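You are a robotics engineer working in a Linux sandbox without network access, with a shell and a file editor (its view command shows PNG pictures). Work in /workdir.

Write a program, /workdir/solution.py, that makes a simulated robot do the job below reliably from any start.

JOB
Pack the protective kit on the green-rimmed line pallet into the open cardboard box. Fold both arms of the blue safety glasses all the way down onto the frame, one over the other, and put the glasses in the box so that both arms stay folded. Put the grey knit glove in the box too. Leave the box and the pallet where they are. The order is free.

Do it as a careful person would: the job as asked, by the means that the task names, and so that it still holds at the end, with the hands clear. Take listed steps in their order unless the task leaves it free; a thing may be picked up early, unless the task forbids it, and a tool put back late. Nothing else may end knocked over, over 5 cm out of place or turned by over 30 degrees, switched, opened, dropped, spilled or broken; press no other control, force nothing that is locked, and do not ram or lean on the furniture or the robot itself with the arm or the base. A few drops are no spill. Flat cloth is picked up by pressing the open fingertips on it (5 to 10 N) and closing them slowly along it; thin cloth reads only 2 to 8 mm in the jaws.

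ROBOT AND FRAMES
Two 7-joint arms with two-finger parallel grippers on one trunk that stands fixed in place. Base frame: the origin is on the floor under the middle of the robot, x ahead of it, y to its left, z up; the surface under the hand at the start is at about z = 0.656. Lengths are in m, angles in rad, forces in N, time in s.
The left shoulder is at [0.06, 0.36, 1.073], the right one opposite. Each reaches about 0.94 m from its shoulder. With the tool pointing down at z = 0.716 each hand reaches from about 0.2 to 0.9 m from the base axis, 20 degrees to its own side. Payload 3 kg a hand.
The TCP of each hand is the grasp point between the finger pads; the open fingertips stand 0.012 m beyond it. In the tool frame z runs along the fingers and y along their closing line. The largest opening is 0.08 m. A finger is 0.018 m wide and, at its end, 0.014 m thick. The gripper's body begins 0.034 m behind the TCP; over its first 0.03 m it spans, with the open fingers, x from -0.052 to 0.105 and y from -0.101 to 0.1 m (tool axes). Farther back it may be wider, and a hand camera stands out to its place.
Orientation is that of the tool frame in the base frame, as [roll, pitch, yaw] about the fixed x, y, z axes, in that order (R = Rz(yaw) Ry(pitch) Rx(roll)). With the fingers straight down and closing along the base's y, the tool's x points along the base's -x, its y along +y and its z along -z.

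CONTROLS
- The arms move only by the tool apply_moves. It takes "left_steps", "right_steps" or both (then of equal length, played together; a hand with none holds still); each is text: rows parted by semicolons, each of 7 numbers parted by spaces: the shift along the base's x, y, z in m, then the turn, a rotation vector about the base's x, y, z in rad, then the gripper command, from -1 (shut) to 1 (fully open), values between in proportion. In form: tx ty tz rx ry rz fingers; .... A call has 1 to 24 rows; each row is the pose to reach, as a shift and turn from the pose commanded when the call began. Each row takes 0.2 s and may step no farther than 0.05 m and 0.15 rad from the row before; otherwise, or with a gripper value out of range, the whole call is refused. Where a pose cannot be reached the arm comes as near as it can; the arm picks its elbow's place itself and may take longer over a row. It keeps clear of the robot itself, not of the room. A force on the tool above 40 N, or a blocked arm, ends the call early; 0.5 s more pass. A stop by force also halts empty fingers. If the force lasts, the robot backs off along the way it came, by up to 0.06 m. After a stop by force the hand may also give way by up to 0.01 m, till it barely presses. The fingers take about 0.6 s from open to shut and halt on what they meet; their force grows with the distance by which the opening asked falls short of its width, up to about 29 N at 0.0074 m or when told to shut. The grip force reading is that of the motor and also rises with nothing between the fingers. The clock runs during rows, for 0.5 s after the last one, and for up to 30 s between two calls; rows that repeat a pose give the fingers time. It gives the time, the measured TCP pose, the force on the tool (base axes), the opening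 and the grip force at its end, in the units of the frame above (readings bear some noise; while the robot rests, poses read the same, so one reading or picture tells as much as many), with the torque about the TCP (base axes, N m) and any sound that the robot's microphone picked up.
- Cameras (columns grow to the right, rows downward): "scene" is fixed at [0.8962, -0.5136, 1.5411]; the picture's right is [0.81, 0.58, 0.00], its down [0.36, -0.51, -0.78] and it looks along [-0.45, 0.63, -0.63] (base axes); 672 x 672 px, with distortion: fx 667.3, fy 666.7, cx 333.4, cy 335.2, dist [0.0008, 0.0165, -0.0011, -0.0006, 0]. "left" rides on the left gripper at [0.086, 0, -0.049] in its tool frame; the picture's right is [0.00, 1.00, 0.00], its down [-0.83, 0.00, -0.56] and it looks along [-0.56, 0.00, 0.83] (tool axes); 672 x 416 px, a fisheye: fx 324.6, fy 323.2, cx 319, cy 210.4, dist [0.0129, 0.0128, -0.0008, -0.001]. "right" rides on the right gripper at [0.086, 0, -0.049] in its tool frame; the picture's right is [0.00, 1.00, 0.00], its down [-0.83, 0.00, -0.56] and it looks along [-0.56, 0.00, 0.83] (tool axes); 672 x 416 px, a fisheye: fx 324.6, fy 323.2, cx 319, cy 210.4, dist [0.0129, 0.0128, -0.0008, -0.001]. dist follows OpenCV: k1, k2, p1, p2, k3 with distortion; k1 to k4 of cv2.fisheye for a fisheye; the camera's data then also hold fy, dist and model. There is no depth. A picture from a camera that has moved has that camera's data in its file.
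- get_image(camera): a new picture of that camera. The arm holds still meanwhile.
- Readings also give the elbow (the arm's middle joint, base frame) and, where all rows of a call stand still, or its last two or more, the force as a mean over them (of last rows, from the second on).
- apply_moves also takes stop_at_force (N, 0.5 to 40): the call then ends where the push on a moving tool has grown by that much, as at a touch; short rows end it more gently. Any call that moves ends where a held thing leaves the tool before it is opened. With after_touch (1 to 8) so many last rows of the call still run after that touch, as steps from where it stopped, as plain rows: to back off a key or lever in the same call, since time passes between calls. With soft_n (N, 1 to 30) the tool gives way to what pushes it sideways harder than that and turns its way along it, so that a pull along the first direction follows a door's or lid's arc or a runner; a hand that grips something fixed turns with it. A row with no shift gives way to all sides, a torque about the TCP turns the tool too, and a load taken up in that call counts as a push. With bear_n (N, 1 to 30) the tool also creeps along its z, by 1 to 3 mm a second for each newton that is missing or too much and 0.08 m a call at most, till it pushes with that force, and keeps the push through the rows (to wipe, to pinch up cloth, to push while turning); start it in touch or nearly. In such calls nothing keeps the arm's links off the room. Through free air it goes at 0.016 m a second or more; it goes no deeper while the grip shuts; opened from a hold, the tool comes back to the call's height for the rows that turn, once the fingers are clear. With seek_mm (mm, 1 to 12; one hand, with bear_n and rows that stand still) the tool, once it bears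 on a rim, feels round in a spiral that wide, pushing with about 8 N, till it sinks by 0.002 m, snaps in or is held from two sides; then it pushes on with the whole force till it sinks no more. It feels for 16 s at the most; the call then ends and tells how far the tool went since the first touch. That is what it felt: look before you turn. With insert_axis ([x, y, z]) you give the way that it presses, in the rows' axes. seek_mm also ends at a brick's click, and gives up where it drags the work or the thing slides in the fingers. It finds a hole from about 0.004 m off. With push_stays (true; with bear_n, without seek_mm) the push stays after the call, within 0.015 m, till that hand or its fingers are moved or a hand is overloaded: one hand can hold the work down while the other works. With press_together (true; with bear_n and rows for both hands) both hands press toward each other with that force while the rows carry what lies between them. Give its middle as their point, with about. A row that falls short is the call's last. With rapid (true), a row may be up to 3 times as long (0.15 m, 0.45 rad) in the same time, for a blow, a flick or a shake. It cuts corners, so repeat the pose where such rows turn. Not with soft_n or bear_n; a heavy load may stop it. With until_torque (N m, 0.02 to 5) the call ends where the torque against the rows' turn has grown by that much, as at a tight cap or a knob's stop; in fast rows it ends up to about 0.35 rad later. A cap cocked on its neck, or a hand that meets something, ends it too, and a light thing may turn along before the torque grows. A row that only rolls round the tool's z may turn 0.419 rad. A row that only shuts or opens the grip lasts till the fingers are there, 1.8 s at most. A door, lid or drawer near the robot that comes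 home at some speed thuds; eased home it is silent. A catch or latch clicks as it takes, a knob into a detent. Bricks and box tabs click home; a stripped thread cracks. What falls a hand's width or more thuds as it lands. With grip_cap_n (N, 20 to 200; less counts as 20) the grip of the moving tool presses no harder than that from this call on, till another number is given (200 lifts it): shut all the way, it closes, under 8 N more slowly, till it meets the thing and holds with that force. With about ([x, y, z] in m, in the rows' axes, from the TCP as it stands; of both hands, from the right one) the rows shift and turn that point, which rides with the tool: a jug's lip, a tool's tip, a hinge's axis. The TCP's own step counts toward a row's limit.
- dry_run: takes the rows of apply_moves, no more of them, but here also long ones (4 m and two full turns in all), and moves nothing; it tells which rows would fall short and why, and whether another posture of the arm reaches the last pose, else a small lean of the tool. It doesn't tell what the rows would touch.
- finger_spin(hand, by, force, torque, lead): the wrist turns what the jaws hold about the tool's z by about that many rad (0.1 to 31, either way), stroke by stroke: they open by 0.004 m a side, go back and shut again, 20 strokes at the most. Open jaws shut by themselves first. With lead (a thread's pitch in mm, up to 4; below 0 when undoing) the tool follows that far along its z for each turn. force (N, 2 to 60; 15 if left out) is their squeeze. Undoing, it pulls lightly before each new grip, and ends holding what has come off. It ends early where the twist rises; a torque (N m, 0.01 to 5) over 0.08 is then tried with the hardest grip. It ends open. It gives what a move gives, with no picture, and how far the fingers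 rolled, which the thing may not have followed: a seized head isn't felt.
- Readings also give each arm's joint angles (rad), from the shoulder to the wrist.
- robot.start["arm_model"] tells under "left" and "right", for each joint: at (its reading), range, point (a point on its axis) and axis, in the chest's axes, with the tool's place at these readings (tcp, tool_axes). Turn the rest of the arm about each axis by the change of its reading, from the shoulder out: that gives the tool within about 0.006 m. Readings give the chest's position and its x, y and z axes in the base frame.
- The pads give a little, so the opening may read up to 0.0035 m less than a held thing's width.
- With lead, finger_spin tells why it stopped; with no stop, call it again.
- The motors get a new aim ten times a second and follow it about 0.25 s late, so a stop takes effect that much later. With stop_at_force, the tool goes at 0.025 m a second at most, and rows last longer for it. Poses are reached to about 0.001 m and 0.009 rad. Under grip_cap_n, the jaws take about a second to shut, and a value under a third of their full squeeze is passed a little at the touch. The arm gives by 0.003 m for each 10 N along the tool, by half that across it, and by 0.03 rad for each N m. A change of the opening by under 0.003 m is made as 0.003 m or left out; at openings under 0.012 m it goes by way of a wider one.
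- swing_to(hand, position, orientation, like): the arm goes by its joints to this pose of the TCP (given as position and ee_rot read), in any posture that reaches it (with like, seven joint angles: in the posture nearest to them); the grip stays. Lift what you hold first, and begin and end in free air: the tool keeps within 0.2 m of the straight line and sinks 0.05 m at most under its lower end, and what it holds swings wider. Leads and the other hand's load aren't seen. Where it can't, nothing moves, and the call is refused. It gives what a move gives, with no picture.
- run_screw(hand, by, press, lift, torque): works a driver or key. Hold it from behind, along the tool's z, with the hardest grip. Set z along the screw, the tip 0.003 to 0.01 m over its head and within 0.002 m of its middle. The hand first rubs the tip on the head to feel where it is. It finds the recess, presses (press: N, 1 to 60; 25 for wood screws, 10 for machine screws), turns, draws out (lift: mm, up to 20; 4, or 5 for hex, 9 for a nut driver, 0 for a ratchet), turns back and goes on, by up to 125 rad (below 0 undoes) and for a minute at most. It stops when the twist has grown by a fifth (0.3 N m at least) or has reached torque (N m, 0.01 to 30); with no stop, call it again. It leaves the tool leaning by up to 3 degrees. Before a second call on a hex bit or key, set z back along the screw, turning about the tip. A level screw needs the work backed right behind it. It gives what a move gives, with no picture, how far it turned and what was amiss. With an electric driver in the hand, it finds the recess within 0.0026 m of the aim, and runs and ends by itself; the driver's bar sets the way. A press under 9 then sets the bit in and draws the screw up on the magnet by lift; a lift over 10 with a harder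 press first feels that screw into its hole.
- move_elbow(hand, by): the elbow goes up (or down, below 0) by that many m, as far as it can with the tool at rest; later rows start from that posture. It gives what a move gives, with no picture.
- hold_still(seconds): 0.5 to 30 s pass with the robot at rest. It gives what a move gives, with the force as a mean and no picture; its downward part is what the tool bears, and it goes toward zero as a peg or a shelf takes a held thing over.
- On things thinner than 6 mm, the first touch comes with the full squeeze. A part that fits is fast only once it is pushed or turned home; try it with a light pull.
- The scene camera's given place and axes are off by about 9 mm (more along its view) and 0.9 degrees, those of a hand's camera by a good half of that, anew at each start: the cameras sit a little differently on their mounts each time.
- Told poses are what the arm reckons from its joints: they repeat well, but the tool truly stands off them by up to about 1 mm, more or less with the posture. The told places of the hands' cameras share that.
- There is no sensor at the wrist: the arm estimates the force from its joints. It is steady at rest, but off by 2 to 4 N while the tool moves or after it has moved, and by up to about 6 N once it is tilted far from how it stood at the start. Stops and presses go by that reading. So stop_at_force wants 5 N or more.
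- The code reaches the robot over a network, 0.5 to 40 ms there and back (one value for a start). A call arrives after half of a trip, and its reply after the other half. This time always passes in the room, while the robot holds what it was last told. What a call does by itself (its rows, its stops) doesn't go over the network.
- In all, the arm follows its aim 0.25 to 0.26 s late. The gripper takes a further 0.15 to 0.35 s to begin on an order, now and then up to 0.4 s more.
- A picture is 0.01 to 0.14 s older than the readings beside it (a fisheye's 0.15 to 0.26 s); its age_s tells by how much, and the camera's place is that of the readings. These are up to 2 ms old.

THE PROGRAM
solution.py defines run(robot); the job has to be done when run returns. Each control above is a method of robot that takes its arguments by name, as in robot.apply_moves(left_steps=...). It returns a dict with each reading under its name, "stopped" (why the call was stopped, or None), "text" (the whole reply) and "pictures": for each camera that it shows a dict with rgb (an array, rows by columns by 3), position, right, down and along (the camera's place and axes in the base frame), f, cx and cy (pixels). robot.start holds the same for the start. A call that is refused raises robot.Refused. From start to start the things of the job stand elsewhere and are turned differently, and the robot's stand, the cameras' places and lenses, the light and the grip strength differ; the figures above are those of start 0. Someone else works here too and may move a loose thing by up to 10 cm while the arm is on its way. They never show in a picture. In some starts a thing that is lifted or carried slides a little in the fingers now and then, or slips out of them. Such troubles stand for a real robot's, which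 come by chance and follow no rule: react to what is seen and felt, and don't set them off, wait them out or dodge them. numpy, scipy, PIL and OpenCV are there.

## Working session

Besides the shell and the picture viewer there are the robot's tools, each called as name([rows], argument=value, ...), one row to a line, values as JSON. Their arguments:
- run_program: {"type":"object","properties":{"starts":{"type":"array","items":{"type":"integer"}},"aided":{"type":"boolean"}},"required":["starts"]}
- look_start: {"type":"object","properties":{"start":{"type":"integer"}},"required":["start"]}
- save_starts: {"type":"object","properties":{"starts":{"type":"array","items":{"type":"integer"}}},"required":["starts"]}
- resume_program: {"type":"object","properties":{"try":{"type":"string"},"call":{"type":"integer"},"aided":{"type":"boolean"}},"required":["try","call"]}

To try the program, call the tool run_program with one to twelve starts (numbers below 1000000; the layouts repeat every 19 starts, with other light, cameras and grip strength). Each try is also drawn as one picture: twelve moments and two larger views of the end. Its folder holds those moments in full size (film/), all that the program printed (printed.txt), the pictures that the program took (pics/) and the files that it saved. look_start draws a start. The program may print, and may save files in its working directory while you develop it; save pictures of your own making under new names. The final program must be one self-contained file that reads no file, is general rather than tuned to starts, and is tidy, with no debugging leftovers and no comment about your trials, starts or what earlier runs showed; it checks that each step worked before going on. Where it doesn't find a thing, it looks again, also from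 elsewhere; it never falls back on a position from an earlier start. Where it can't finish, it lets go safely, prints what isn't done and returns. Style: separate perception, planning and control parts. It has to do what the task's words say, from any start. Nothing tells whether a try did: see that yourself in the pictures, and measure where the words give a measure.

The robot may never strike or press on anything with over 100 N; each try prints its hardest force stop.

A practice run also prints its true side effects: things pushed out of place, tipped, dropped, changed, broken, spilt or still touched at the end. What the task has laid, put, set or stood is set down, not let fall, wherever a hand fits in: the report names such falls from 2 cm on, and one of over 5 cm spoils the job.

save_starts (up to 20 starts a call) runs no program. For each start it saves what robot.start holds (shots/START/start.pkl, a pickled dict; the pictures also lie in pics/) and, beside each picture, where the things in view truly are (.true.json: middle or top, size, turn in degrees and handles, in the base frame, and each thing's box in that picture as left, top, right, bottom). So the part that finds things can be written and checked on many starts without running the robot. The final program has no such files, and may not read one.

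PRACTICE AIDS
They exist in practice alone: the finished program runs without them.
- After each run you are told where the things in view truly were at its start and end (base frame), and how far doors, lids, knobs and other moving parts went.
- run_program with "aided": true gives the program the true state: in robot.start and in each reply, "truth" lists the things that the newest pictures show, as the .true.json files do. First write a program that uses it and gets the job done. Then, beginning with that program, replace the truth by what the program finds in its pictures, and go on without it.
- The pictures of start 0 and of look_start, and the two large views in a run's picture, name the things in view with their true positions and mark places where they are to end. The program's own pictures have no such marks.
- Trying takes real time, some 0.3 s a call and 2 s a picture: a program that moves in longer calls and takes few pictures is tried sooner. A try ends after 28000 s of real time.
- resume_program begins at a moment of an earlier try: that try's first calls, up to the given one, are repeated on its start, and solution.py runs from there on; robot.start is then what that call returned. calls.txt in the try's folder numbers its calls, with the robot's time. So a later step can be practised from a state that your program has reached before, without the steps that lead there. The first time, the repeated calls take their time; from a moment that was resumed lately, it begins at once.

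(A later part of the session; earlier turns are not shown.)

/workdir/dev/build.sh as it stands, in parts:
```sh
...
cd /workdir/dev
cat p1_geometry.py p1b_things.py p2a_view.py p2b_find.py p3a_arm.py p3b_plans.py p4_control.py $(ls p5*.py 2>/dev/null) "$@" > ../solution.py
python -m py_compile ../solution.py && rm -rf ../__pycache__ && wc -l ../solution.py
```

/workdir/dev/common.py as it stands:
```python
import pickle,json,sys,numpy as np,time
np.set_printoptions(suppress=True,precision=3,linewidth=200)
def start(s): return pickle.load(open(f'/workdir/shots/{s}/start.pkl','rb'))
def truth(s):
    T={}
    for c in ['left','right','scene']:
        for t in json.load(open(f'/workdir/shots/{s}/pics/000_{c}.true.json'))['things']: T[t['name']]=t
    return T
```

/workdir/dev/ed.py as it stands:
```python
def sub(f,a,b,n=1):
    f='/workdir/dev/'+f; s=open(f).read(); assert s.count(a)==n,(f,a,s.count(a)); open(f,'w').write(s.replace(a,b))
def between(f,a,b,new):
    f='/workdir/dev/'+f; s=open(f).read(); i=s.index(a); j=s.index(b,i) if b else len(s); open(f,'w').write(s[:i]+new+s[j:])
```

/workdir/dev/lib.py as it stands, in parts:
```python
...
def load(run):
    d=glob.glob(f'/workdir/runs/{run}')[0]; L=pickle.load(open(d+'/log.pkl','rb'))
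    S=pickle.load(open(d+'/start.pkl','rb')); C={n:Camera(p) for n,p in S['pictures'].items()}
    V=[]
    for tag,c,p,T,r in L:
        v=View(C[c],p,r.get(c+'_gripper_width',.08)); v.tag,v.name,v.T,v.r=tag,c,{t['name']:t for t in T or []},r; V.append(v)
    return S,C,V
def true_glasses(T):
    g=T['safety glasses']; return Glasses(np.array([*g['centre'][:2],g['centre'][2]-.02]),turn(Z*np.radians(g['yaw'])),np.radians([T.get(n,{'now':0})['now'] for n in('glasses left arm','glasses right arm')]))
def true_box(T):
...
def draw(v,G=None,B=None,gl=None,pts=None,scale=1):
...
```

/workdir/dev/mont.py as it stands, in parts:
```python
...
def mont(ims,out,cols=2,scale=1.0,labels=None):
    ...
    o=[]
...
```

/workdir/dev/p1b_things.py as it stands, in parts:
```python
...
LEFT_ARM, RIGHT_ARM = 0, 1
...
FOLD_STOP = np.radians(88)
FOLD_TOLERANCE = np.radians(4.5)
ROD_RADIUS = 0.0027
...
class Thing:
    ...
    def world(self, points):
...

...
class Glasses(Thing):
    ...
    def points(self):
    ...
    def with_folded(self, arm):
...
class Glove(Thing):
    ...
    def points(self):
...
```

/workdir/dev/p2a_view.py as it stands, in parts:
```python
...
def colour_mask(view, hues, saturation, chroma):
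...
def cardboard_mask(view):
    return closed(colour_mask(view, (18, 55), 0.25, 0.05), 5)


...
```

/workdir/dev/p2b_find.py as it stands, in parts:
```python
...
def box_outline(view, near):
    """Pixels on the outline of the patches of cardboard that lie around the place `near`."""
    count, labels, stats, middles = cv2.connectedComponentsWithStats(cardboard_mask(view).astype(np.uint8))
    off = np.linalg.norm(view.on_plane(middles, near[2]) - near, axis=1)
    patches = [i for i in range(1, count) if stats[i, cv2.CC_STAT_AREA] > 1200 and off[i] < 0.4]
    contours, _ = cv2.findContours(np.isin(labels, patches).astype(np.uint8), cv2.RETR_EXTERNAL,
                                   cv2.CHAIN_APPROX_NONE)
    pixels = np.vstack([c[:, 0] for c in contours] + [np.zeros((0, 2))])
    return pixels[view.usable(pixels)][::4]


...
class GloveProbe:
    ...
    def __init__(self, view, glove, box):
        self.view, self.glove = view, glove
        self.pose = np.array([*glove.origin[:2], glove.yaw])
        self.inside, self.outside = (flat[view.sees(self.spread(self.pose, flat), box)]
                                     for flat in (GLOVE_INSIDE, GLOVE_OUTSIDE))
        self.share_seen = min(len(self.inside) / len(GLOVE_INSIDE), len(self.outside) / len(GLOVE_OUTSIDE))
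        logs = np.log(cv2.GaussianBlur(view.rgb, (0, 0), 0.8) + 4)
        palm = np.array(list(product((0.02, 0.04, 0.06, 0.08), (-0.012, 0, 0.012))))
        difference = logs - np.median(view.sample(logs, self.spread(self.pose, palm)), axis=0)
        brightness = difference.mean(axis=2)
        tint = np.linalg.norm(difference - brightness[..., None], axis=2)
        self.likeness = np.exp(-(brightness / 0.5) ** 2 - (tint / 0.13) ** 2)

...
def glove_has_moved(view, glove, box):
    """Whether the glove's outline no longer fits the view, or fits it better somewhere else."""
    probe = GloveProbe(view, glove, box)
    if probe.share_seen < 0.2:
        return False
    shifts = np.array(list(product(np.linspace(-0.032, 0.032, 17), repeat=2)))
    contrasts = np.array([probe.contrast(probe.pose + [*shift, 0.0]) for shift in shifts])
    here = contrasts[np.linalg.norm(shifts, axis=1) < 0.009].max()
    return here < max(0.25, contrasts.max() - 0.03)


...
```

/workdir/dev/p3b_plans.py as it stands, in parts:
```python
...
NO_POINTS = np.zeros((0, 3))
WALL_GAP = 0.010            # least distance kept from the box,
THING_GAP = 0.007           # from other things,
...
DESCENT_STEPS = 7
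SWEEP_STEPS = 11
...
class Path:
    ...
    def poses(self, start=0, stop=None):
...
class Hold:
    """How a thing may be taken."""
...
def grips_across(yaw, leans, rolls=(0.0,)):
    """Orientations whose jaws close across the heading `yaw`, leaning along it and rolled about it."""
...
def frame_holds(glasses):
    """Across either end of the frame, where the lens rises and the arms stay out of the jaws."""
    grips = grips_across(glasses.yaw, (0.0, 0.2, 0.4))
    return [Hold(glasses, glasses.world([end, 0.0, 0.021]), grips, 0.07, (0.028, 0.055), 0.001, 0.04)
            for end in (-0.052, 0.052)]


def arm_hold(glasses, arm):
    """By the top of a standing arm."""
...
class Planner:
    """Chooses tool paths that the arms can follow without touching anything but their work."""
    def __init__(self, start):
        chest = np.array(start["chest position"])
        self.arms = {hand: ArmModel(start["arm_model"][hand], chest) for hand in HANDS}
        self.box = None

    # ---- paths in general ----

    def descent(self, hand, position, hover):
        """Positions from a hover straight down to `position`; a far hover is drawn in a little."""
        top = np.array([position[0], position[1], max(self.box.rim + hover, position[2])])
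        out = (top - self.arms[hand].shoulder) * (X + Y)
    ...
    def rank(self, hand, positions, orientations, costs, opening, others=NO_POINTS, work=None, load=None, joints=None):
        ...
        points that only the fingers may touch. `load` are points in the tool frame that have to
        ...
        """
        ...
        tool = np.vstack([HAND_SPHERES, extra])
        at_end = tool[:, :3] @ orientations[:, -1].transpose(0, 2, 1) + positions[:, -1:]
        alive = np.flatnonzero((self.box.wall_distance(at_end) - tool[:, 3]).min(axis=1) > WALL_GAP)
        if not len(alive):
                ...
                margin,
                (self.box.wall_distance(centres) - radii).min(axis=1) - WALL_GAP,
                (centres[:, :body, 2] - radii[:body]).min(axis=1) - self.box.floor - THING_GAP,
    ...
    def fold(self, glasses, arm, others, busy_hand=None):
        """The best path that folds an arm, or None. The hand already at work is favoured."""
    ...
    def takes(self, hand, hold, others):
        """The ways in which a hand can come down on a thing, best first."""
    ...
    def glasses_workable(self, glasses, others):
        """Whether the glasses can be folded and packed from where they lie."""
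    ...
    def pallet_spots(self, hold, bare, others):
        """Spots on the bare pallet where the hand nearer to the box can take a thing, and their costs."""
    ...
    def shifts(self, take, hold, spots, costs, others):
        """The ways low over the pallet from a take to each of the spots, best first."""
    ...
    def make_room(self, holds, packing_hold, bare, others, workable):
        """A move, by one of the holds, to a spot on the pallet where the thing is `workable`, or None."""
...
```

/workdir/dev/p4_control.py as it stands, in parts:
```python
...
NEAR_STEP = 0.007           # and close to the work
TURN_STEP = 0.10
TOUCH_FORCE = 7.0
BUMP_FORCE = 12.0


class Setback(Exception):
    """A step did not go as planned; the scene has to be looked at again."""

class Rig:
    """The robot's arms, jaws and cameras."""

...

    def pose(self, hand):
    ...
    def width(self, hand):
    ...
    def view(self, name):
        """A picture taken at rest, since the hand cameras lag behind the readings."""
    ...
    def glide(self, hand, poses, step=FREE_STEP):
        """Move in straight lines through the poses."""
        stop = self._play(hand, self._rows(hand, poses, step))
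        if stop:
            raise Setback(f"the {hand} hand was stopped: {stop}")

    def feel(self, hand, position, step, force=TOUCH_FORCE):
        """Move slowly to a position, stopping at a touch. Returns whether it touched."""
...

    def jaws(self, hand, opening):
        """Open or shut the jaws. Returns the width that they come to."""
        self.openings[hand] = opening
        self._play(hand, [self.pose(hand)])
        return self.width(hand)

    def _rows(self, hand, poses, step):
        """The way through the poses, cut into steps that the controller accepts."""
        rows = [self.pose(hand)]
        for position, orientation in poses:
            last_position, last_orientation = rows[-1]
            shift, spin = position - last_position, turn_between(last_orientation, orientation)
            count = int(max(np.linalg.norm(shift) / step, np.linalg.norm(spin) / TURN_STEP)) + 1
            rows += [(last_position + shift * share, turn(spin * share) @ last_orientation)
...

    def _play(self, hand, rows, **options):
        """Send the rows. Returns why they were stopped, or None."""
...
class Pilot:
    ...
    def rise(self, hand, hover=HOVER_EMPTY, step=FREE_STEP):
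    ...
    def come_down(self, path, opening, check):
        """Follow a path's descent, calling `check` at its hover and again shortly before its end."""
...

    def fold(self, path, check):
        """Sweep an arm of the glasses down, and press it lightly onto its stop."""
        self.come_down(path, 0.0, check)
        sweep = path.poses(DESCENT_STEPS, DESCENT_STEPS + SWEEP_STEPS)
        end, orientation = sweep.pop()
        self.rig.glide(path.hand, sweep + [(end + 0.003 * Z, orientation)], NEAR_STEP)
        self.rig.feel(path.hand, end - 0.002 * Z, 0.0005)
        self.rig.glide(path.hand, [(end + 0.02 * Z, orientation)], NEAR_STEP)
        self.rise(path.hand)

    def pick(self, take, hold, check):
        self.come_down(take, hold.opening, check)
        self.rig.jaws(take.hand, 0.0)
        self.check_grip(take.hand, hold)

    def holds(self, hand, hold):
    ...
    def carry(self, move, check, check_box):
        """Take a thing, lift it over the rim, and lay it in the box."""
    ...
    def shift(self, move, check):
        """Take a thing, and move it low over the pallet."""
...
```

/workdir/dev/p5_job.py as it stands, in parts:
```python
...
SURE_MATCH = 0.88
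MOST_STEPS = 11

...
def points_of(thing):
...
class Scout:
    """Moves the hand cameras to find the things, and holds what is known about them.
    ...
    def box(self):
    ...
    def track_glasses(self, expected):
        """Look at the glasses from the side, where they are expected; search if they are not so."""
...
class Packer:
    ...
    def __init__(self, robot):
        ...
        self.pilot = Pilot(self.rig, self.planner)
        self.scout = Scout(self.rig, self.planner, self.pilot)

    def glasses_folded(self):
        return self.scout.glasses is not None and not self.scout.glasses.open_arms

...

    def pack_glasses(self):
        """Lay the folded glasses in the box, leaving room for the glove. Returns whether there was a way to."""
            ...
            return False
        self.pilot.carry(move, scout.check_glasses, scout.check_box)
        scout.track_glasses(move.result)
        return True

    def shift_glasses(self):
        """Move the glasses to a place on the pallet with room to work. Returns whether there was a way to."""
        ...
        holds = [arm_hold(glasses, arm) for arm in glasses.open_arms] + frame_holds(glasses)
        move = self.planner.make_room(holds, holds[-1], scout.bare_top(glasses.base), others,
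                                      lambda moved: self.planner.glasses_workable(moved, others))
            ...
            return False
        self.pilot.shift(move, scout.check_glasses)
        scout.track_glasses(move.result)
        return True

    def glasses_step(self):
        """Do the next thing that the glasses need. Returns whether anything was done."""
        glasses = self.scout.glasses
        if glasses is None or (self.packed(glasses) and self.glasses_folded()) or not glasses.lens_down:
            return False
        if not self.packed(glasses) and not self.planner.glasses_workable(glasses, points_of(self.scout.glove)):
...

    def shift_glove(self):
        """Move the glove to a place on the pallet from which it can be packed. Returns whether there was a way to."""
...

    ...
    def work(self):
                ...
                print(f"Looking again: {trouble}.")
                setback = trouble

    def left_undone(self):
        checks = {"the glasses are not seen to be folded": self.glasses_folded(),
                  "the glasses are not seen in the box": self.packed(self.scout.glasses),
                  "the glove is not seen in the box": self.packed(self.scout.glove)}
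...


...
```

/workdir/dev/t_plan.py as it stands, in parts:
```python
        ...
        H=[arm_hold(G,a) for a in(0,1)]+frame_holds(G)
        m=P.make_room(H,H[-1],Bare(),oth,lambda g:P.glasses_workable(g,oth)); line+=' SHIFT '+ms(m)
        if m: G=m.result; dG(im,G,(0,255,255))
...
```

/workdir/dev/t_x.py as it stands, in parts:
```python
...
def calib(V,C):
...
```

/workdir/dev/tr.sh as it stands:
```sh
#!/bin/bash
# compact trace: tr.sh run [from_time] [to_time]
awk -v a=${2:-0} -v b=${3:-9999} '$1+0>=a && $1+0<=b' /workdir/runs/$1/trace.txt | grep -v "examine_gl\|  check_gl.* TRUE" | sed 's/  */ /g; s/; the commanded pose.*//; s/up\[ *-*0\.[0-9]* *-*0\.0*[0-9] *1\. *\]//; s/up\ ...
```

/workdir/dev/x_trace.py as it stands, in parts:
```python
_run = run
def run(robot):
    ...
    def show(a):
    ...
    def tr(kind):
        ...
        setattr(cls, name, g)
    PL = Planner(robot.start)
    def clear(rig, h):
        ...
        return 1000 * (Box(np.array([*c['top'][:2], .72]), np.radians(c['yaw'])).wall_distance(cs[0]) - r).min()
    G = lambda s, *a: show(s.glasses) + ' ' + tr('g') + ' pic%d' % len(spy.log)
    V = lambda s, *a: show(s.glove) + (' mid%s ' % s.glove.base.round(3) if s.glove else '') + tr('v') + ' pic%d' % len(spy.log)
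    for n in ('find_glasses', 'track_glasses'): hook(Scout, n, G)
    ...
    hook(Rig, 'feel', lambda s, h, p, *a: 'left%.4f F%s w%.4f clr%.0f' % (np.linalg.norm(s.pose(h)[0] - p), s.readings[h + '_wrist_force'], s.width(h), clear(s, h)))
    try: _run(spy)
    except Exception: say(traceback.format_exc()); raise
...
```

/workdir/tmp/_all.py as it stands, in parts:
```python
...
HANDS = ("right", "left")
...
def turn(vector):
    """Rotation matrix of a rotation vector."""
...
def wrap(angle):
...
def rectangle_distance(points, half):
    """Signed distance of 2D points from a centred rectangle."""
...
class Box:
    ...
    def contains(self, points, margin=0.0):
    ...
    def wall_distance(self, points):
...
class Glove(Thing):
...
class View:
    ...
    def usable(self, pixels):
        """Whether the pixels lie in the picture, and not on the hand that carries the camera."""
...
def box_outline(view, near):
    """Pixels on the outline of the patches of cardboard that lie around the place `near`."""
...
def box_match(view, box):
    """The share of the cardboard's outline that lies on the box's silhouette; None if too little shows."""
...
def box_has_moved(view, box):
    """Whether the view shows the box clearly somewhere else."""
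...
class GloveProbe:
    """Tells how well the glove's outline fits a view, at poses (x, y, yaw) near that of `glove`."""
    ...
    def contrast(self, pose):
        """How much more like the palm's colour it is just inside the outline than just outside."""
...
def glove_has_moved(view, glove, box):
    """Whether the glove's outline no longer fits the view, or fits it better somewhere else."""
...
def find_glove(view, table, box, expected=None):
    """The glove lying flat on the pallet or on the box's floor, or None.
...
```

```bash
cd /workdir; echo == 24; dev/tr.sh 012_start24 160 | cut -c1-140;  echo == 6; dev/tr.sh 012_start6 100 | grep -v "feel\|find_gl" | cut -c1-140
```

```text
== 24
161.7 #105 check_grip w0.0378 z0.741
167.0 #106 check_grip w0.0378 z1.101
178.3 #110 check_grip w0.0378 z0.768
180.8 #111 feel False left0.0002 F[-0.9, -0.1, 0.0] w0.0378 clr25
204.5 #130 find_glasses G[0.527 0.118 0.726] y47  f[87.5 90.3] TRUE [0.525, 0.121, 0.746] y47.0 tilt0 f[88.0, 88.0] pic27
204.5 #130 track_glasses G[0.527 0.118 0.726] y47  f[87.5 90.3] TRUE [0.525, 0.121, 0.746] y47.0 tilt0 f[88.0, 88.0] pic27
221.4 #139 bare_top TRUE [0.738, -0.153, 0.733] pic29
221.4 #139 >shift r[[ 0.779 -0.211 0.735] s20]r[[ 0.569 -0.211 0.741] s70] at[ 0.16 -0.013 0.015] turn0
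235.1 #147 feel False left0.0034 F[-1.9, -0.2, 5.2] w0.0798 clr63
238.0 #148 check_grip w0.0067 z0.741
241.9 #149 check_grip w0.0061 z0.755
244.1 #150 feel False left0.0017 F[-1.9, -2.4, 4.0] w0.0061 clr103
254.6 #157 track_glove V[ 0.462 -0.083 0.72 ] y-43 t1 mid[ 0.528 -0.137 0.72 ] TRUE [0.535, -0.14, 0.733] pic32
254.6 #157 >carry l[[ 0.493 -0.112 0.737] s17]l[[0.647 0.153 0.755] s-3] at[0.043 0. 0.017] turn-29
269.7 #166 feel False left0.0006 F[-0.3, -0.5, -0.1] w0.0797 clr38
273.6 #167 check_grip w0.0190 z0.737
278.9 #168 check_grip w0.0066 z1.099
287.2 #172 check_grip w0.0066 z0.775
290.0 #173 feel True left0.0073 F[0.2, -1.0, 2.7] w0.0066 clr3
300.4 #180 track_glove V[0.633 0.194 0.726] y-74 t1 mid[0.662 0.114 0.726] TRUE [0.665, 0.107, 0.739] pic36
317.5 #196 find_glasses G[0.527 0.123 0.726] y47  f[89.3 80.8] TRUE [0.525, 0.126, 0.746] y47.0 tilt0 f[88.0, 88.0] pic40
317.5 #196 track_glasses G[0.527 0.123 0.726] y47  f[89.3 80.8] TRUE [0.525, 0.126, 0.746] y47.0 tilt0 f[88.0, 88.0] pic40
317.5 #196 >fold l[[0.521 0.146 1.035] s14]
335.2 #204 feel False left0.0007 F[-0.2, -0.8, -1.0] w0.0000 clr49
341.1 #206 feel False left0.0008 F[-1.4, 0.2, 2.8] w0.0000 clr32
351.1 #212 track_glasses G[0.524 0.121 0.726] y47  f[90.3 85.5] TRUE [0.525, 0.126, 0.746] y47.0 tilt0 f[88.0, 88.0] pic43
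353.1 #213 END cpu 27
== 6
114.3 #67 track_glasses G[ 0.564 -0.183 0.72 ] y166  f[87. 87.6] TRUE [0.563, -0.182, 0.74] y166.0 tilt0 f[87.8, 88.0] pic14
114.3 #67 >carry l[[ 0.513 -0.17 0.741] s17]l[[0.724 0.144 0.748] s7] at[ 0.052 -0. 0.021] turn-136
133.7 #77 check_grip w0.0378 z0.741
139.2 #78 check_grip w0.0375 z1.100
150.2 #82 check_grip w0.0375 z0.768
201.4 #118 track_glasses G[0.68 0.113 0.727] y30  f[87.6 90.3] TRUE [0.681, 0.115, 0.746] y30.0 tilt0 f[88.0, 88.0] pic25
215.8 #127 bare_top TRUE [0.738, -0.153, 0.733] pic27
215.8 #127 >shift r[[ 0.692 -0.126 0.737] s14]r[[ 0.541 -0.228 0.749] s62] at[ 0.043 -0. 0.017] turn60
231.1 #136 check_grip w0.0169 z0.738
236.3 #137 check_grip w0.0034 z0.768
249.8 #145 track_glove V[ 0.503 -0.246 0.72 ] y22 t1 mid[ 0.58 -0.209 0.72 ] TRUE [0.589, -0.204, 0.733] pic30
249.8 #145 >carry l[[ 0.543 -0.229 0.737] s20]l[[0.814 0.161 0.755] s7] at[ 0.043 -0. 0.017] turn-112
269.2 #155 check_grip w0.0171 z0.738
270.9 #156 STOP stopped in row 7 (left hand): the held thing left the tool
270.9 #156 >put_back l[[ 0.543 -0.229 0.737] s20]
276.5 #159 !carry Setback('the left hand was stopped: stopped in row 7 (left hand): the held thing left the tool
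280.6 #163 track_glasses G[0.68 0.111 0.727] y30  f[90.3 88.3] TRUE [0.681, 0.115, 0.746] y30.0 tilt0 f[88.0, 88.0] pic33
285.0 #167 measure_box True B[0.759 0.138 0.72 ] y1.0 TRUE [0.761, 0.136, 0.726] y-179.0
293.4 #172 track_glove V[ 0.481 -0.239 0.72 ] y49 t1 mid[ 0.534 -0.172 0.72 ] TRUE [0.541, -0.163, 0.733] pic35
293.4 #172 >carry l[[ 0.509 -0.207 0.737] s20]l[[0.814 0.161 0.755] s7] at[ 0.043 -0. 0.017] turn-138
312.6 #182 check_grip w0.0083 z0.737
317.9 #183 check_grip w0.0081 z1.100
330.2 #188 check_grip w0.0081 z0.776
347.1 #196 track_glove V[0.814 0.2 0.726] y-91 t1 mid[0.818 0.115 0.726] TRUE [0.819, 0.106, 0.739] pic39
351.5 #200 track_glasses G[0.681 0.111 0.726] y31  f[90.3 90.3] TRUE [0.681, 0.115, 0.746] y30.0 tilt0 f[88.0, 88.0] pic40
353.7 #201 END cpu 21
```

```bash
cd /workdir/dev; grep "check_gl" ../runs/012_start21/trace.txt | sed -n 7,14p | cut -c1-120; cat > t_y.py <<'E'
from t_x import *
S,C,V=load('012_start21'); G,B=calib(V,C)
ims=[]
for i,v in enumerate(V):
    if v.tag.startswith('check') and i>18: print(i,v.tag,v.r['clock'],v.T.get('safety glasses',{}).get('centre'),box_match(v,B),box_has_moved(v,B))
E
python t_y.py
```

```text
177.8 #114  check_glasses  TRUE [0.494, 0.136, 0.746] y52.0 tilt0 f[84.6, 77.0] pic24
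181.7 #117  check_glasses  TRUE [0.494, 0.136, 0.746] y52.0 tilt0 f[84.6, 77.0] pic25
217.3 #142  !check_glasses Moved('the box is not where it was')
241.7 #160  check_glasses  TRUE [0.465, 0.179, 0.746] y54.0 tilt0 f[84.6, 77.0] pic34
245.8 #163  check_glasses  TRUE [0.465, 0.179, 0.746] y54.0 tilt0 f[84.6, 77.0] pic35
281.9 #188  check_glove  TRUE [0.738, -0.153, 0.733] pic40
286.3 #191  !check_glove Moved('the glove is not where it was')
313.9 #212  check_glove  TRUE [0.738, -0.153, 0.733] pic45
23 check_glasses 177.8 [0.494, 0.136, 0.746] 0.421505376344086 False
24 check_glasses 181.7 [0.494, 0.136, 0.746] None False
29 check_glasses 217.3 [0.465, 0.179, 0.746] 0.2288135593220339 True
33 check_glasses 241.7 [0.465, 0.179, 0.746] 0.21889400921658986 False
34 check_glasses 245.8 [0.465, 0.179, 0.746] None False
39 check_glove 281.9 [0.464, 0.18, 0.746] None False
40 check_glove 286.3 [0.464, 0.18, 0.746] None False
44 check_glove 313.9 [0.464, 0.18, 0.746] 0.9206349206349206 False
45 check_glove 318.5 [0.464, 0.18, 0.746] None False
```

```bash
cd /workdir/dev; cat > t_y.py <<'E'
from t_x import *
S,C,V=load('012_start21'); G,B=calib(V,C)
ims=[]
for i in (29,23):
    v=V[i]; im=draw(v,B=B); o=box_outline(v,B.origin+Z*.14).astype(int); im[o[:,1],o[:,0]]=(0,255,0); ims.append(im)
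gl=find_glove(V[7],.72,B)
for i in (40,45):
    v=V[i]; p=GloveProbe(v,gl,B); print(p.share_seen,p.contrast(p.pose),glove_has_moved(v,gl,B)); ims.append(draw(v,gl=gl))
ims.append(cv2.cvtColor((p.likeness*255).astype(np.uint8),cv2.COLOR_GRAY2BGR))
v=[v for v in V if v.tag=='measure_box'][-1]; im=draw(v,B=B); o=box_outline(v,B.origin+Z*.14).astype(int); im[o[:,1],o[:,0]]=(0,255,0); ims.append(im)
mont(ims,'/workdir/tmp/a.png',2,1.1)
E
python t_y.py
```

```text
0.8962075848303394 0.21522823 True
0.9021956087824351 0.19249845 True
```

View /workdir/tmp/a.png

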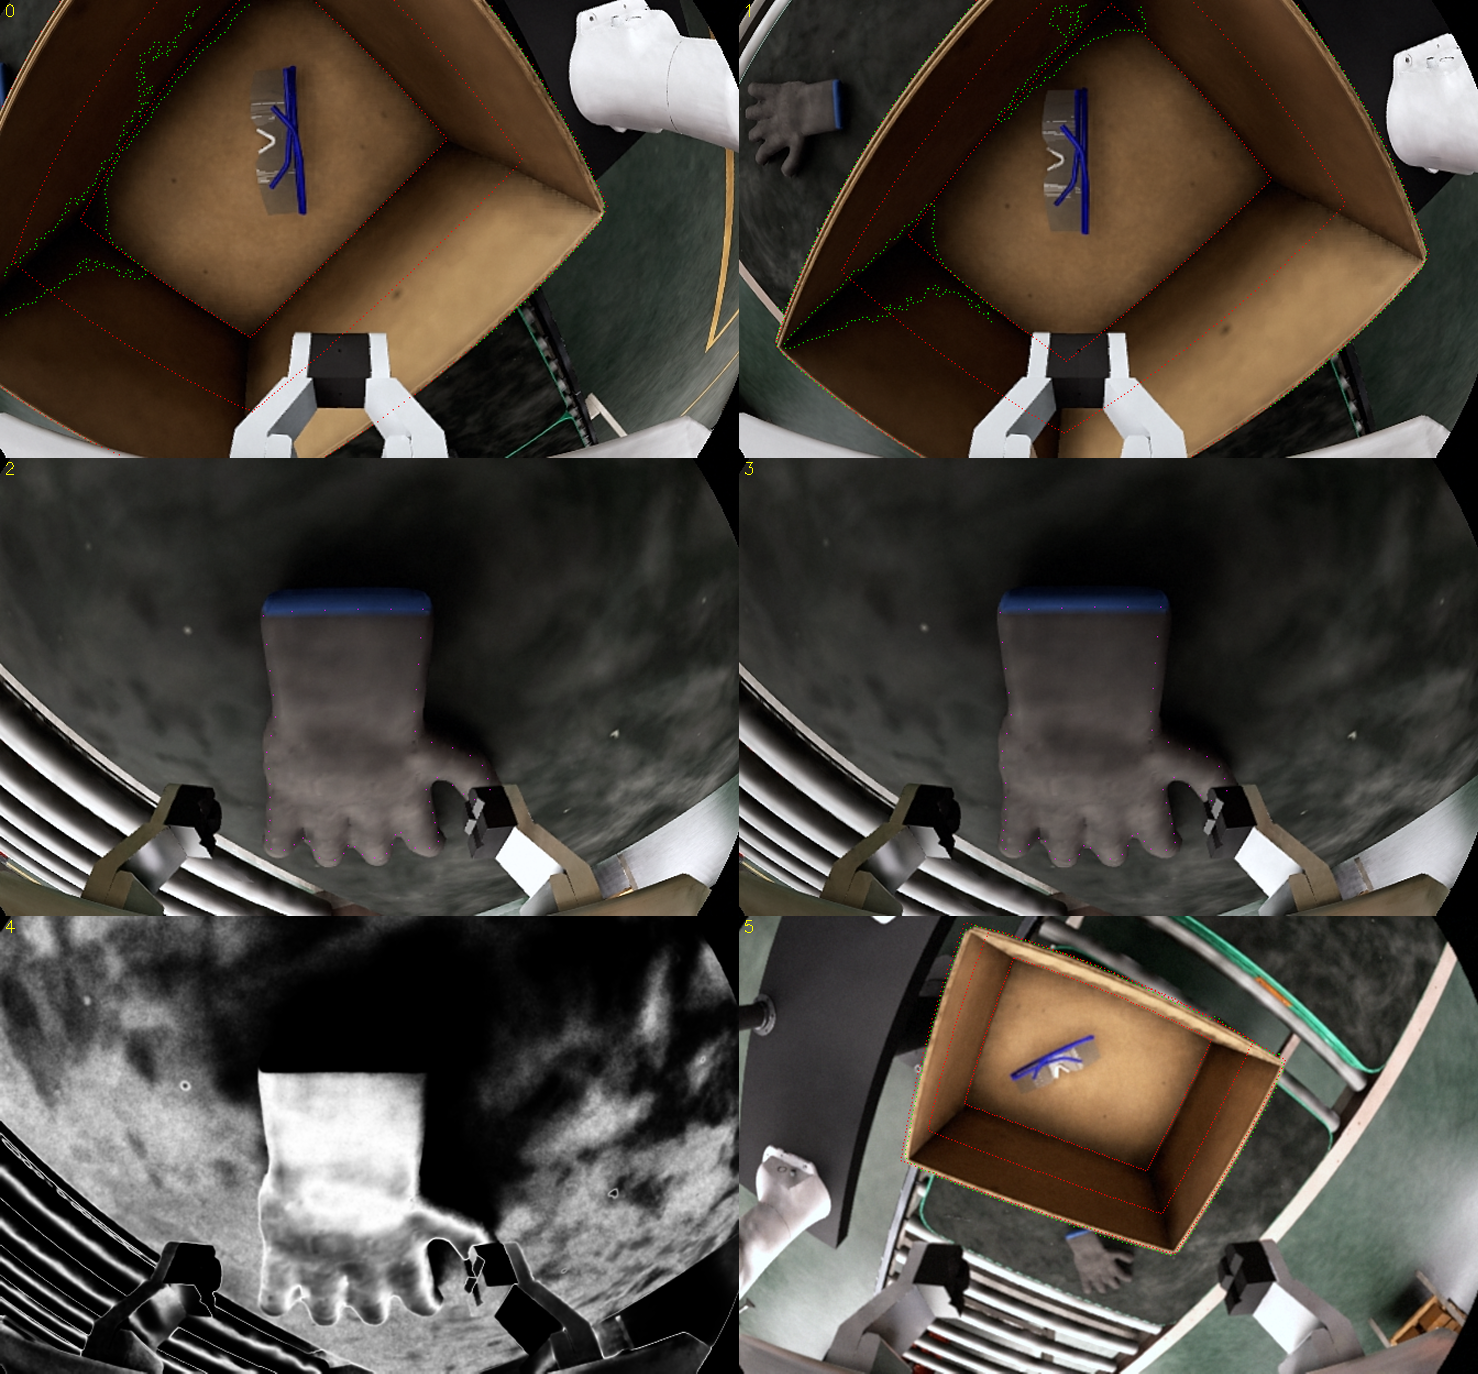

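```bash
cd /workdir/dev; python - <<'E'
from ed import *
sub('p2b_find.py','''    pixels = np.vstack([c[:, 0] for c in contours] + [np.zeros((0, 2))])
    return pixels[view.usable(pixels)][::4]''','''    pixels = np.vstack([c[:, 0] for c in contours] + [np.zeros((0, 2), int)])
    sharp = cv2.dilate(view.saturation * view.value, np.ones((5, 5), np.uint8)) > 0.10      # not a fade into shade
    return pixels[view.usable(pixels) & sharp[pixels[:, 1], pixels[:, 0]]][::4]''')
sub('p2b_find.py','np.exp(-(brightness / 0.5) ** 2 - (tint / 0.13) ** 2)','np.exp(-(brightness / SB) ** 2 - (tint / ST) ** 2)')
E
cat > t_y.py <<'E'
import lib
from t_x import *
lib.SB,lib.ST=.5,.13
cases=[]; bm=[]
for run in sorted(glob.glob('/workdir/runs/01[02]_*')):
    S,C,V=load(run.split('/')[-1]); G,B=calib(V,C); gl=None
    for i,v in enumerate(V):
        if 'open carton' in v.T: B=true_box(v.T)
        if v.tag=='examine_glove': gl=find_glove(v,.72,B) or gl
        if v.tag in('check_glove','examine_glove') and gl is not None and 'knit glove' in v.T and np.linalg.norm((gl.base-v.T['knit glove']['centre'])[:2])<.02: cases.append((run[-7:],i,v,gl,B))
        if v.name!='scene' and v.tag[:5] in('check','carry','measu'):
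            m=box_match(v,B)
            if m is not None: bm.append((round(m,2),run[-7:],i))
print(sorted(bm)[:8],len(bm),len(cases))
for sb,st in ((.5,.13),(.7,.09),(.5,.09),(1,.07),(.7,.06),(.35,.13),(1.,.1)):
    lib.SB,lib.ST=sb,st; c=[]
    for r,i,v,gl,B in cases:
        p=GloveProbe(v,gl,B); c.append(p.contrast(p.pose))
    print(sb,st,np.percentile(c,[0,5,20,50]))
E
python t_y.py | sed 's/np.float64//g'
```

```text
[((0.26), 'start10', 10), ((0.28), 'start28', 16), ((0.32), '_start3', 19), ((0.37), '_start9', 16), ((0.38), 'start10', 36), ((0.4), 'start24', 22), ((0.41), '_start2', 21), ((0.48), 'start21', 16)] 102 86
0.5 0.13 [nan nan nan nan]
0.7 0.09 [nan nan nan nan]
0.5 0.09 [nan nan nan nan]
1 0.07 [nan nan nan nan]
0.7 0.06 [nan nan nan nan]
0.35 0.13 [nan nan nan nan]
1.0 0.1 [nan nan nan nan]/workdir/tmp/_all.py:675: RuntimeWarning: Mean of empty slice.
  inside, outside = (self.view.sample(self.likeness, self.spread(pose, flat)).mean()
numpy/_core/_methods.py:144: RuntimeWarning: invalid value encountered in divide
  ret = ret.dtype.type(ret / rcount)
```

```bash
cd /workdir/dev; sed -i 's/p=GloveProbe(v,gl,B); c.append(p.contrast(p.pose))/p=GloveProbe(v,gl,B); c+=[p.contrast(p.pose)] if p.share_seen>.2 else []/' t_y.py; cat >> t_y.py <<'E'
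ims=[]
for m,r,i in sorted(bm)[:6]:
    run=glob.glob('/workdir/runs/01[02]*'+r)[0]; S,C,V=load(run.split('/')[-1]); calib(V,C); v=V[i]; B=true_box(v.T)
    im=draw(v,B=B); o=box_outline(v,B.origin+Z*.14).astype(int); [cv2.circle(im,tuple(map(int,p)),1,(0,255,0),-1) for p in o]; ims.append(im); print(m,box_has_moved(v,B))
mont(ims,'/workdir/tmp/a.png',3,.8)
E
python t_y.py | sed 's/np.float64//g'
```

```text
[((0.26), 'start10', 10), ((0.28), 'start28', 16), ((0.32), '_start3', 19), ((0.37), '_start9', 16), ((0.38), 'start10', 36), ((0.4), 'start24', 22), ((0.41), '_start2', 21), ((0.48), 'start21', 16)] 102 86
0.5 0.13 [0.19  0.382 0.556 0.623]
0.7 0.09 [0.312 0.421 0.555 0.598]
0.5 0.09 [0.263 0.367 0.557 0.616]
1 0.07 [0.388 0.445 0.515 0.569]
0.7 0.06 [0.364 0.432 0.554 0.596]
0.35 0.13 [0.105 0.31  0.497 0.598]
1.0 0.1 [0.296 0.403 0.489 0.556]
0.26 False
0.28 False
0.32 False
0.37 False
0.38 False
0.4 False
```

View /workdir/tmp/a.png

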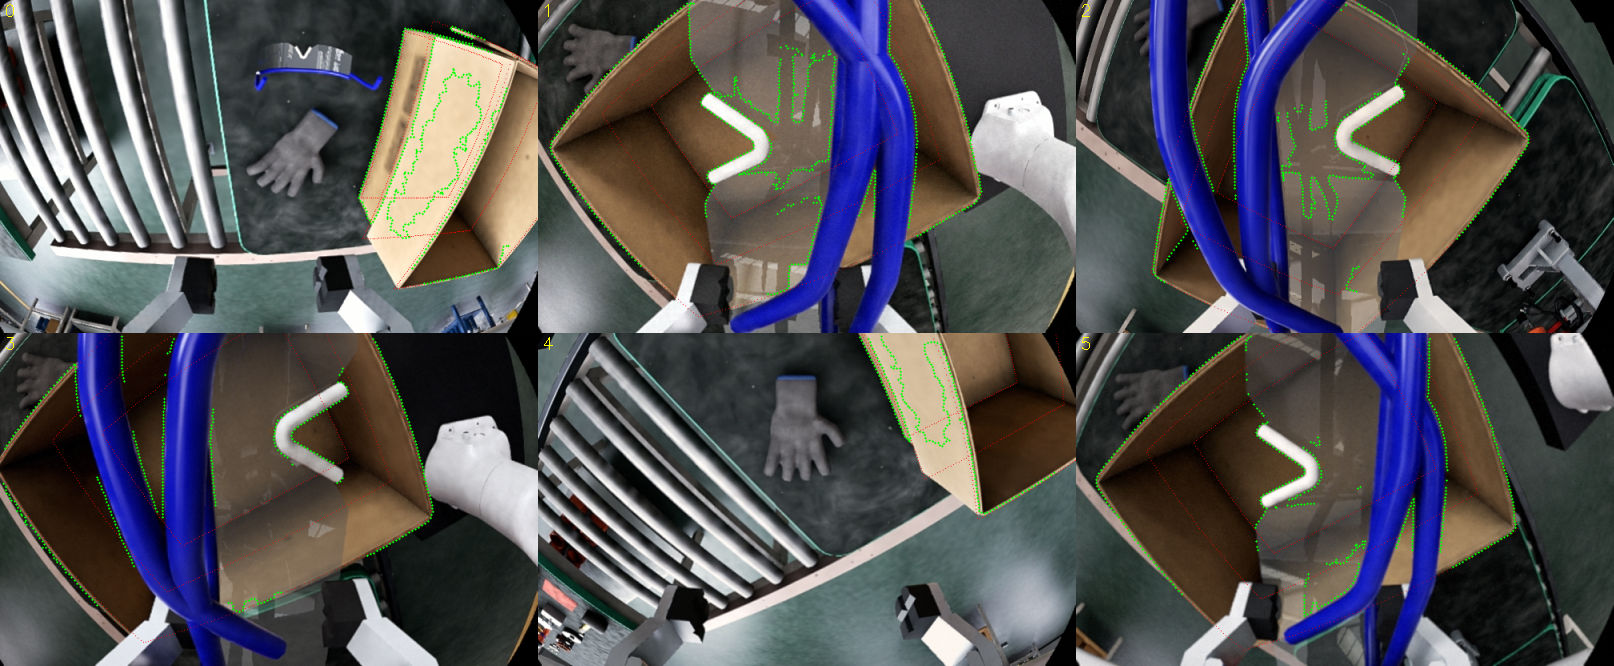

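```bash
cd /workdir/dev; python - <<'E'
from ed import *
sub('p2b_find.py','(brightness / SB) ** 2 - (tint / ST) ** 2','(brightness / 0.8) ** 2 - (tint / 0.07) ** 2')
sub('p2b_find.py','here < max(0.25,','here < max(0.2,')
sub('p2a_view.py','colour_mask(view, (18, 55), 0.25, 0.05), 5)','colour_mask(view, (18, 55), np.where(view.value > 0.65, 0.17, 0.25), 0.05), 5)')
sub('p1b_things.py','FOLD_TOLERANCE = np.radians(4.5)','FOLD_TOLERANCE = np.radians(9)      # how far pictures may misjudge a folded arm')
sub('p3b_plans.py','WALL_GAP = 0.010 ','WALL_GAP = 0.013 ')
sub('p3b_plans.py','''        self.box = None
''','''        self.box = None
        self.wall_gap = WALL_GAP

    def keep_further_off(self):
        """Leave more room to the box from now on."""
        self.wall_gap += 0.006
''')
sub('p3b_plans.py','min(axis=1) > WALL_GAP)','min(axis=1) > self.wall_gap)')
sub('p3b_plans.py','.min(axis=1) - WALL_GAP,','.min(axis=1) - self.wall_gap,')
sub('p3b_plans.py','''    grips = grips_across(glasses.yaw, (0.0, 0.2, 0.4))
    return [Hold(glasses, glasses.world([end, 0.0, 0.021]), grips, 0.07, (0.028, 0.055), 0.001, 0.04)
            for end in (-0.052, 0.052)]''','''    grips = grips_across(glasses.yaw, (0.0, 0.2, 0.4))
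    return [Hold(glasses, glasses.world([end, 0.0, 0.021]), [(grip, cost + extra) for grip, cost in grips],
                 0.07, (0.028, 0.055), 0.001, 0.04) for end, extra in ((-0.052, 0.0), (0.052, 0.015))]''')
sub('p3b_plans.py','''"""Across either end of the frame, where the lens rises and the arms stay out of the jaws."""''','''"""Across an end of the frame, where the lens rises. At the left end the jaws stay clearer of the arms."""''')
sub('p5_job.py','make_room(holds, holds[-1],','make_room(holds, holds[-2],')
sub('p4_control.py','''class Rig:''','''class Blocked(Setback):
    """The arm ran into something."""


class Rig:''')
sub('p4_control.py','''        if stop:
            raise Setback(f"the {hand} hand was stopped: {stop}")''','''        if stop:
            raise (Blocked if "blocked" in stop else Setback)(f"the {hand} hand {stop.split(';')[0]}")''')
between('p4_control.py','    def jaws(self','    def _rows','''    def jaws(self, hand, opening):
        self.openings[hand] = opening
        self._play(hand, [self.pose(hand)])

    def grip(self, hand):
        """Shut the jaws, and wait until they have sunk into what they hold."""
        for _ in range(5):
            before = self.width(hand)
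            self.jaws(hand, 0.0)
            if before - self.width(hand) < 0.0007:
                return

''')
sub('p4_control.py','''        self.rig.jaws(take.hand, 0.0)
        self.check_grip''','''        self.rig.grip(take.hand)
        self.check_grip''')
between('p4_control.py','    def fold(self, path, check)','    def pick(','''    def fold(self, path, check):
        """Sweep an arm of the glasses down and press it lightly. Returns whether its stop was felt."""
        self.come_down(path, 0.0, check)
        sweep = path.poses(DESCENT_STEPS, DESCENT_STEPS + SWEEP_STEPS)
        end, orientation = sweep.pop()
        self.rig.glide(path.hand, sweep + [(end + 0.003 * Z, orientation)], NEAR_STEP)
        felt = self.rig.feel(path.hand, end - 0.008 * Z, 0.0005, SEAT_FORCE)
        self.rig.glide(path.hand, [(end + 0.02 * Z, orientation)], NEAR_STEP)
        self.rise(path.hand)
        return felt

''')
sub('p4_control.py','TOUCH_FORCE = 7.0\n','TOUCH_FORCE = 7.0\nSEAT_FORCE = 8.0\n')
between('p5_job.py','    def glasses_folded(self)','    def pack_glasses','''        self.presses_due = [MOST_PRESSES] * 2       # for each arm; none once its stop has been felt

    def packed(self, thing):
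        return thing is not None and self.planner.box.contains(thing.points()).mean() > 0.9

    def fold_glasses(self):
        """Fold the next arm that is open or not known to be on its stop. Returns whether one was."""
        scout, glasses = self.scout, self.scout.glasses
        for arm in (LEFT_ARM, RIGHT_ARM):
            due = arm in glasses.open_arms or self.presses_due[arm] > 0
            path = self.planner.fold(glasses, arm, points_of(scout.glove), self.pilot.busy_hand) if due else None
            if path is not None:
                felt = self.pilot.fold(path, scout.check_glasses)
                self.presses_due[arm] = 0 if felt else self.presses_due[arm] - 1
                scout.track_glasses(glasses.with_folded(arm))
                return True
        return False

    def move_glasses(self, motion, move, *checks):
        """Carry or shift the glasses. If that goes wrong, their arms have to be pressed again."""
        try:
            motion(move, self.scout.check_glasses, *checks)
        except Moved:
            raise
        except Setback:
            self.presses_due = [MOST_PRESSES] * 2
            raise
        self.scout.track_glasses(move.result)

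''')
sub('p5_job.py','''self.pilot)

        self.presses_due''','''self.pilot)
        self.presses_due''')
sub('p5_job.py','''        self.pilot.carry(move, scout.check_glasses, scout.check_box)
        scout.track_glasses(move.result)
''','''        self.move_glasses(self.pilot.carry, move, scout.check_box)
''')
sub('p5_job.py','''        self.pilot.shift(move, scout.check_glasses)
        scout.track_glasses(move.result)
''','''        self.move_glasses(self.pilot.shift, move)
''')
between('p5_job.py','        if glasses is None or (self.packed','    def shift_glove','''        if glasses is None or not glasses.lens_down:
            return False
        if self.packed(glasses):
            return self.fold_glasses()
        if not self.planner.glasses_workable(glasses, points_of(self.scout.glove)) and self.shift_glasses():
            return True
        return self.fold_glasses() or (not glasses.open_arms and self.pack_glasses())

''')
sub('p5_job.py','''                setback = trouble
''','''                setback = trouble
                if isinstance(trouble, Blocked):
                    self.planner.keep_further_off()
''')
sub('p5_job.py','''        checks = {"the glasses are not seen to be folded": self.glasses_folded(),
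                  "the glasses are not seen in the box": self.packed(self.scout.glasses),''','''        glasses = self.scout.glasses
        checks = {"the glasses are not seen to be folded": glasses is not None and not glasses.open_arms,
                  "the glasses are not seen in the box": self.packed(glasses),''')
sub('p5_job.py','MOST_STEPS = 11','MOST_STEPS = 14\nMOST_PRESSES = 2')
sub('x_trace.py',"G = lambda s, *a: show(s.glasses) + ' ' + tr('g')","G = lambda s, *a: (off(s.glasses, a[0]) if a and isinstance(a[0], Glasses) else '') + show(s.glasses) + ' ' + tr('g')")
sub('x_trace.py',"V = lambda s, *a: show(s.glove) +","V = lambda s, *a: off(s.glove, a[0]) + show(s.glove) +")
sub('x_trace.py',"    PL = Planner","    def off(a, b): return 'off%.0fmm/%.0fd ' % (1000 * np.linalg.norm(a.origin - b.origin), np.degrees(wrap(a.yaw - b.yaw))) if a and b else ''\n    PL = Planner")
sub('x_trace.py',"    try: _run(spy)","""    _view = Scout.view
    def view(s, name):
        v = _view(s, name); pk = lambda t: t and dict(vars(t))
        spy.log[-1][4]['known'] = dict(mount=v.camera.mount.copy(), glasses=pk(s.glasses), glove=pk(s.glove), box=pk(s.box)); return v
    Scout.view = view
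    try: _run(spy)""")
sub('lib.py',"; V.append(v)","""; V.append(v)
        k=r.get('known')
        if k: v.camera=copy(v.camera); v.camera.mount=k['mount']; v.G,v.gl,v.B=[k[n] and c(**k[n]) for n,c in(('glasses',Glasses),('glove',Glove),('box',Box))]""")
sub('t_plan.py',"make_room(H,H[-1]","make_room(H,H[-2]")
E
python t_plan.py | cut -c1-110; ./build.sh x_log.py x_trace.py
```

```text
 0 fold r 17r -1 | glasses l 17l 17L | glove l -1l  6 t 2.4 1.8 0.3
 1 fold r 17r 20 | glasses l 20l -2L | glove FAIL SHIFT wr 14r 79 then l 20l  6 t 2.9 1.5 2.0
 2 fold r 10r 17 | glasses r-18r 16R | glove r 20r  8 t 2.1 3.1 0.5
 3 fold r 17r 12 | glasses l 17l-145L | glove FAIL SHIFT wr 20r 77 then l 17l-109 t 2.6 1.0 2.2
 4 fold l 14r  1 | glasses l  7l 11L | glove r 13r  8 t 2.3 4.0 0.6
 5 fold r  8r 18 | glasses r  1r-10R | glove FAIL SHIFT fr 20r 78 then l 20l  5 t 2.8 1.6 1.7
 6 fold r 17r 20 | glasses l  2l  1R | glove FAIL SHIFT wr  7r 72 then l 20l  5 t 3.2 1.9 1.6
 7 fold l 17l 20 | glasses l 13l 16L | glove r 14r 11 t 3.3 2.0 0.3
 8 fold r 17l 20 | glasses r 17r 12L | glove r 20r  6 t 3.3 3.3 0.3
 9 fold r 17l 20 | glasses l 17l  8L | glove r  8r  2 t 3.6 3.3 0.1
10 SHIFT r 20r 79 fold l 17r 20 | glasses r 17r -3L | glove r 16r-99 SHIFT wr 14r 74 then l 20l -0 t 4.2 2.0 1
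11 SHIFT FAIL fold l -1  -- | glasses l 10l 12L | glove r 17r  4 t 1.6 2.7 0.4
12 SHIFT r 20r 74 fold l 17r 20 | glasses l 12l 15L | glove l 20l  5 t 4.9 3.3 0.5
13 fold r 17r  7 | glasses l 17l -5L | glove r 14r-13 t 2.3 1.7 0.2
14 fold r 17l 20 | glasses r 17r 16L | glove r 20r  6 t 3.2 3.5 0.3
15 fold l 16r 20 | glasses l  1l -8R | glove FAIL SHIFT wr  5r 55 then l 20l  4 t 3.0 1.9 1.5
16 fold l 17r 20 | glasses l 17l 18L | glove l 20l  9 t 3.3 3.2 0.5
17 fold r 17r  7 | glasses l 17l 13L | glove l 20l  5 t 2.3 3.1 0.4
18 fold r 17r 20 | glasses l 17l-67L | glove FAIL SHIFT wr  1r 74 then l 14l 11 t 3.1 1.5 1.7
1874 ../solution.py
```

```bash
cd /workdir/dev; sed -i 's/^WALL_GAP = 0.013 /WALL_GAP = 0.010 /' p3b_plans.py; cat > t_y.py <<'E'
from lib import *
class Bare:
    def room_at(s,p): return np.minimum(-rectangle_distance(p[...,:2]-[.6,0.06],np.array([.31,.39])),np.linalg.norm(p[...,:2]-[.375,-.19],axis=-1)-.03)
s=11
d=start(s); T=truth(s); P=Planner(d); P.box=B=true_box(T); G=true_glasses(T); P.wall_gap=.013
gl=Glove(np.r_[np.array(T['knit glove']['centre'][:2])+[-.0755,.0555],.72],turn(Z*np.radians(-38.5))); oth=gl.points()
H=[arm_hold(G,a) for a in(0,1)]+frame_holds(G)
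spots,costs=P.pallet_spots(H[-2],Bare(),oth); print(len(spots))
for h in H:
  for hand in HANDS:
    t=P.takes(hand,h,oth); print(hand,len(t),[round(x.score,3) for x in t[:3]],[len(P.shifts(x,h,spots,costs,oth)) for x in t[:3]])
print(B.wall_distance(G.points()).min())
E
python t_y.py| sed 's/np.float64//g'; python t_plan.py | cut -c1-100 | sed -n '4p;12p;19p'
```

```text
129
right 2 [(-0.023), (-0.029)] [0, 0]
left 6 [(-0.023), (-0.023), (-0.026)] [0, 0, 0]
right 0 [] []
left 0 [] []
right 0 [] []
left 0 [] []
right 0 [] []
left 0 [] []
0.0145999791204304
 3 fold r 17r 14 | glasses l 17l-55L | glove FAIL SHIFT wr 20r 77 then l 20l-63 t 2.1 0.9 1.9
11 fold l  2r -9 | glasses l 13l 18L | glove r 20r  5 t 1.9 4.2 0.5
18 fold r 17r 20 | glasses l 17l -5L | glove FAIL SHIFT wr 14r 64 then l 17l 12 t 3.5 1.6 2.0
```

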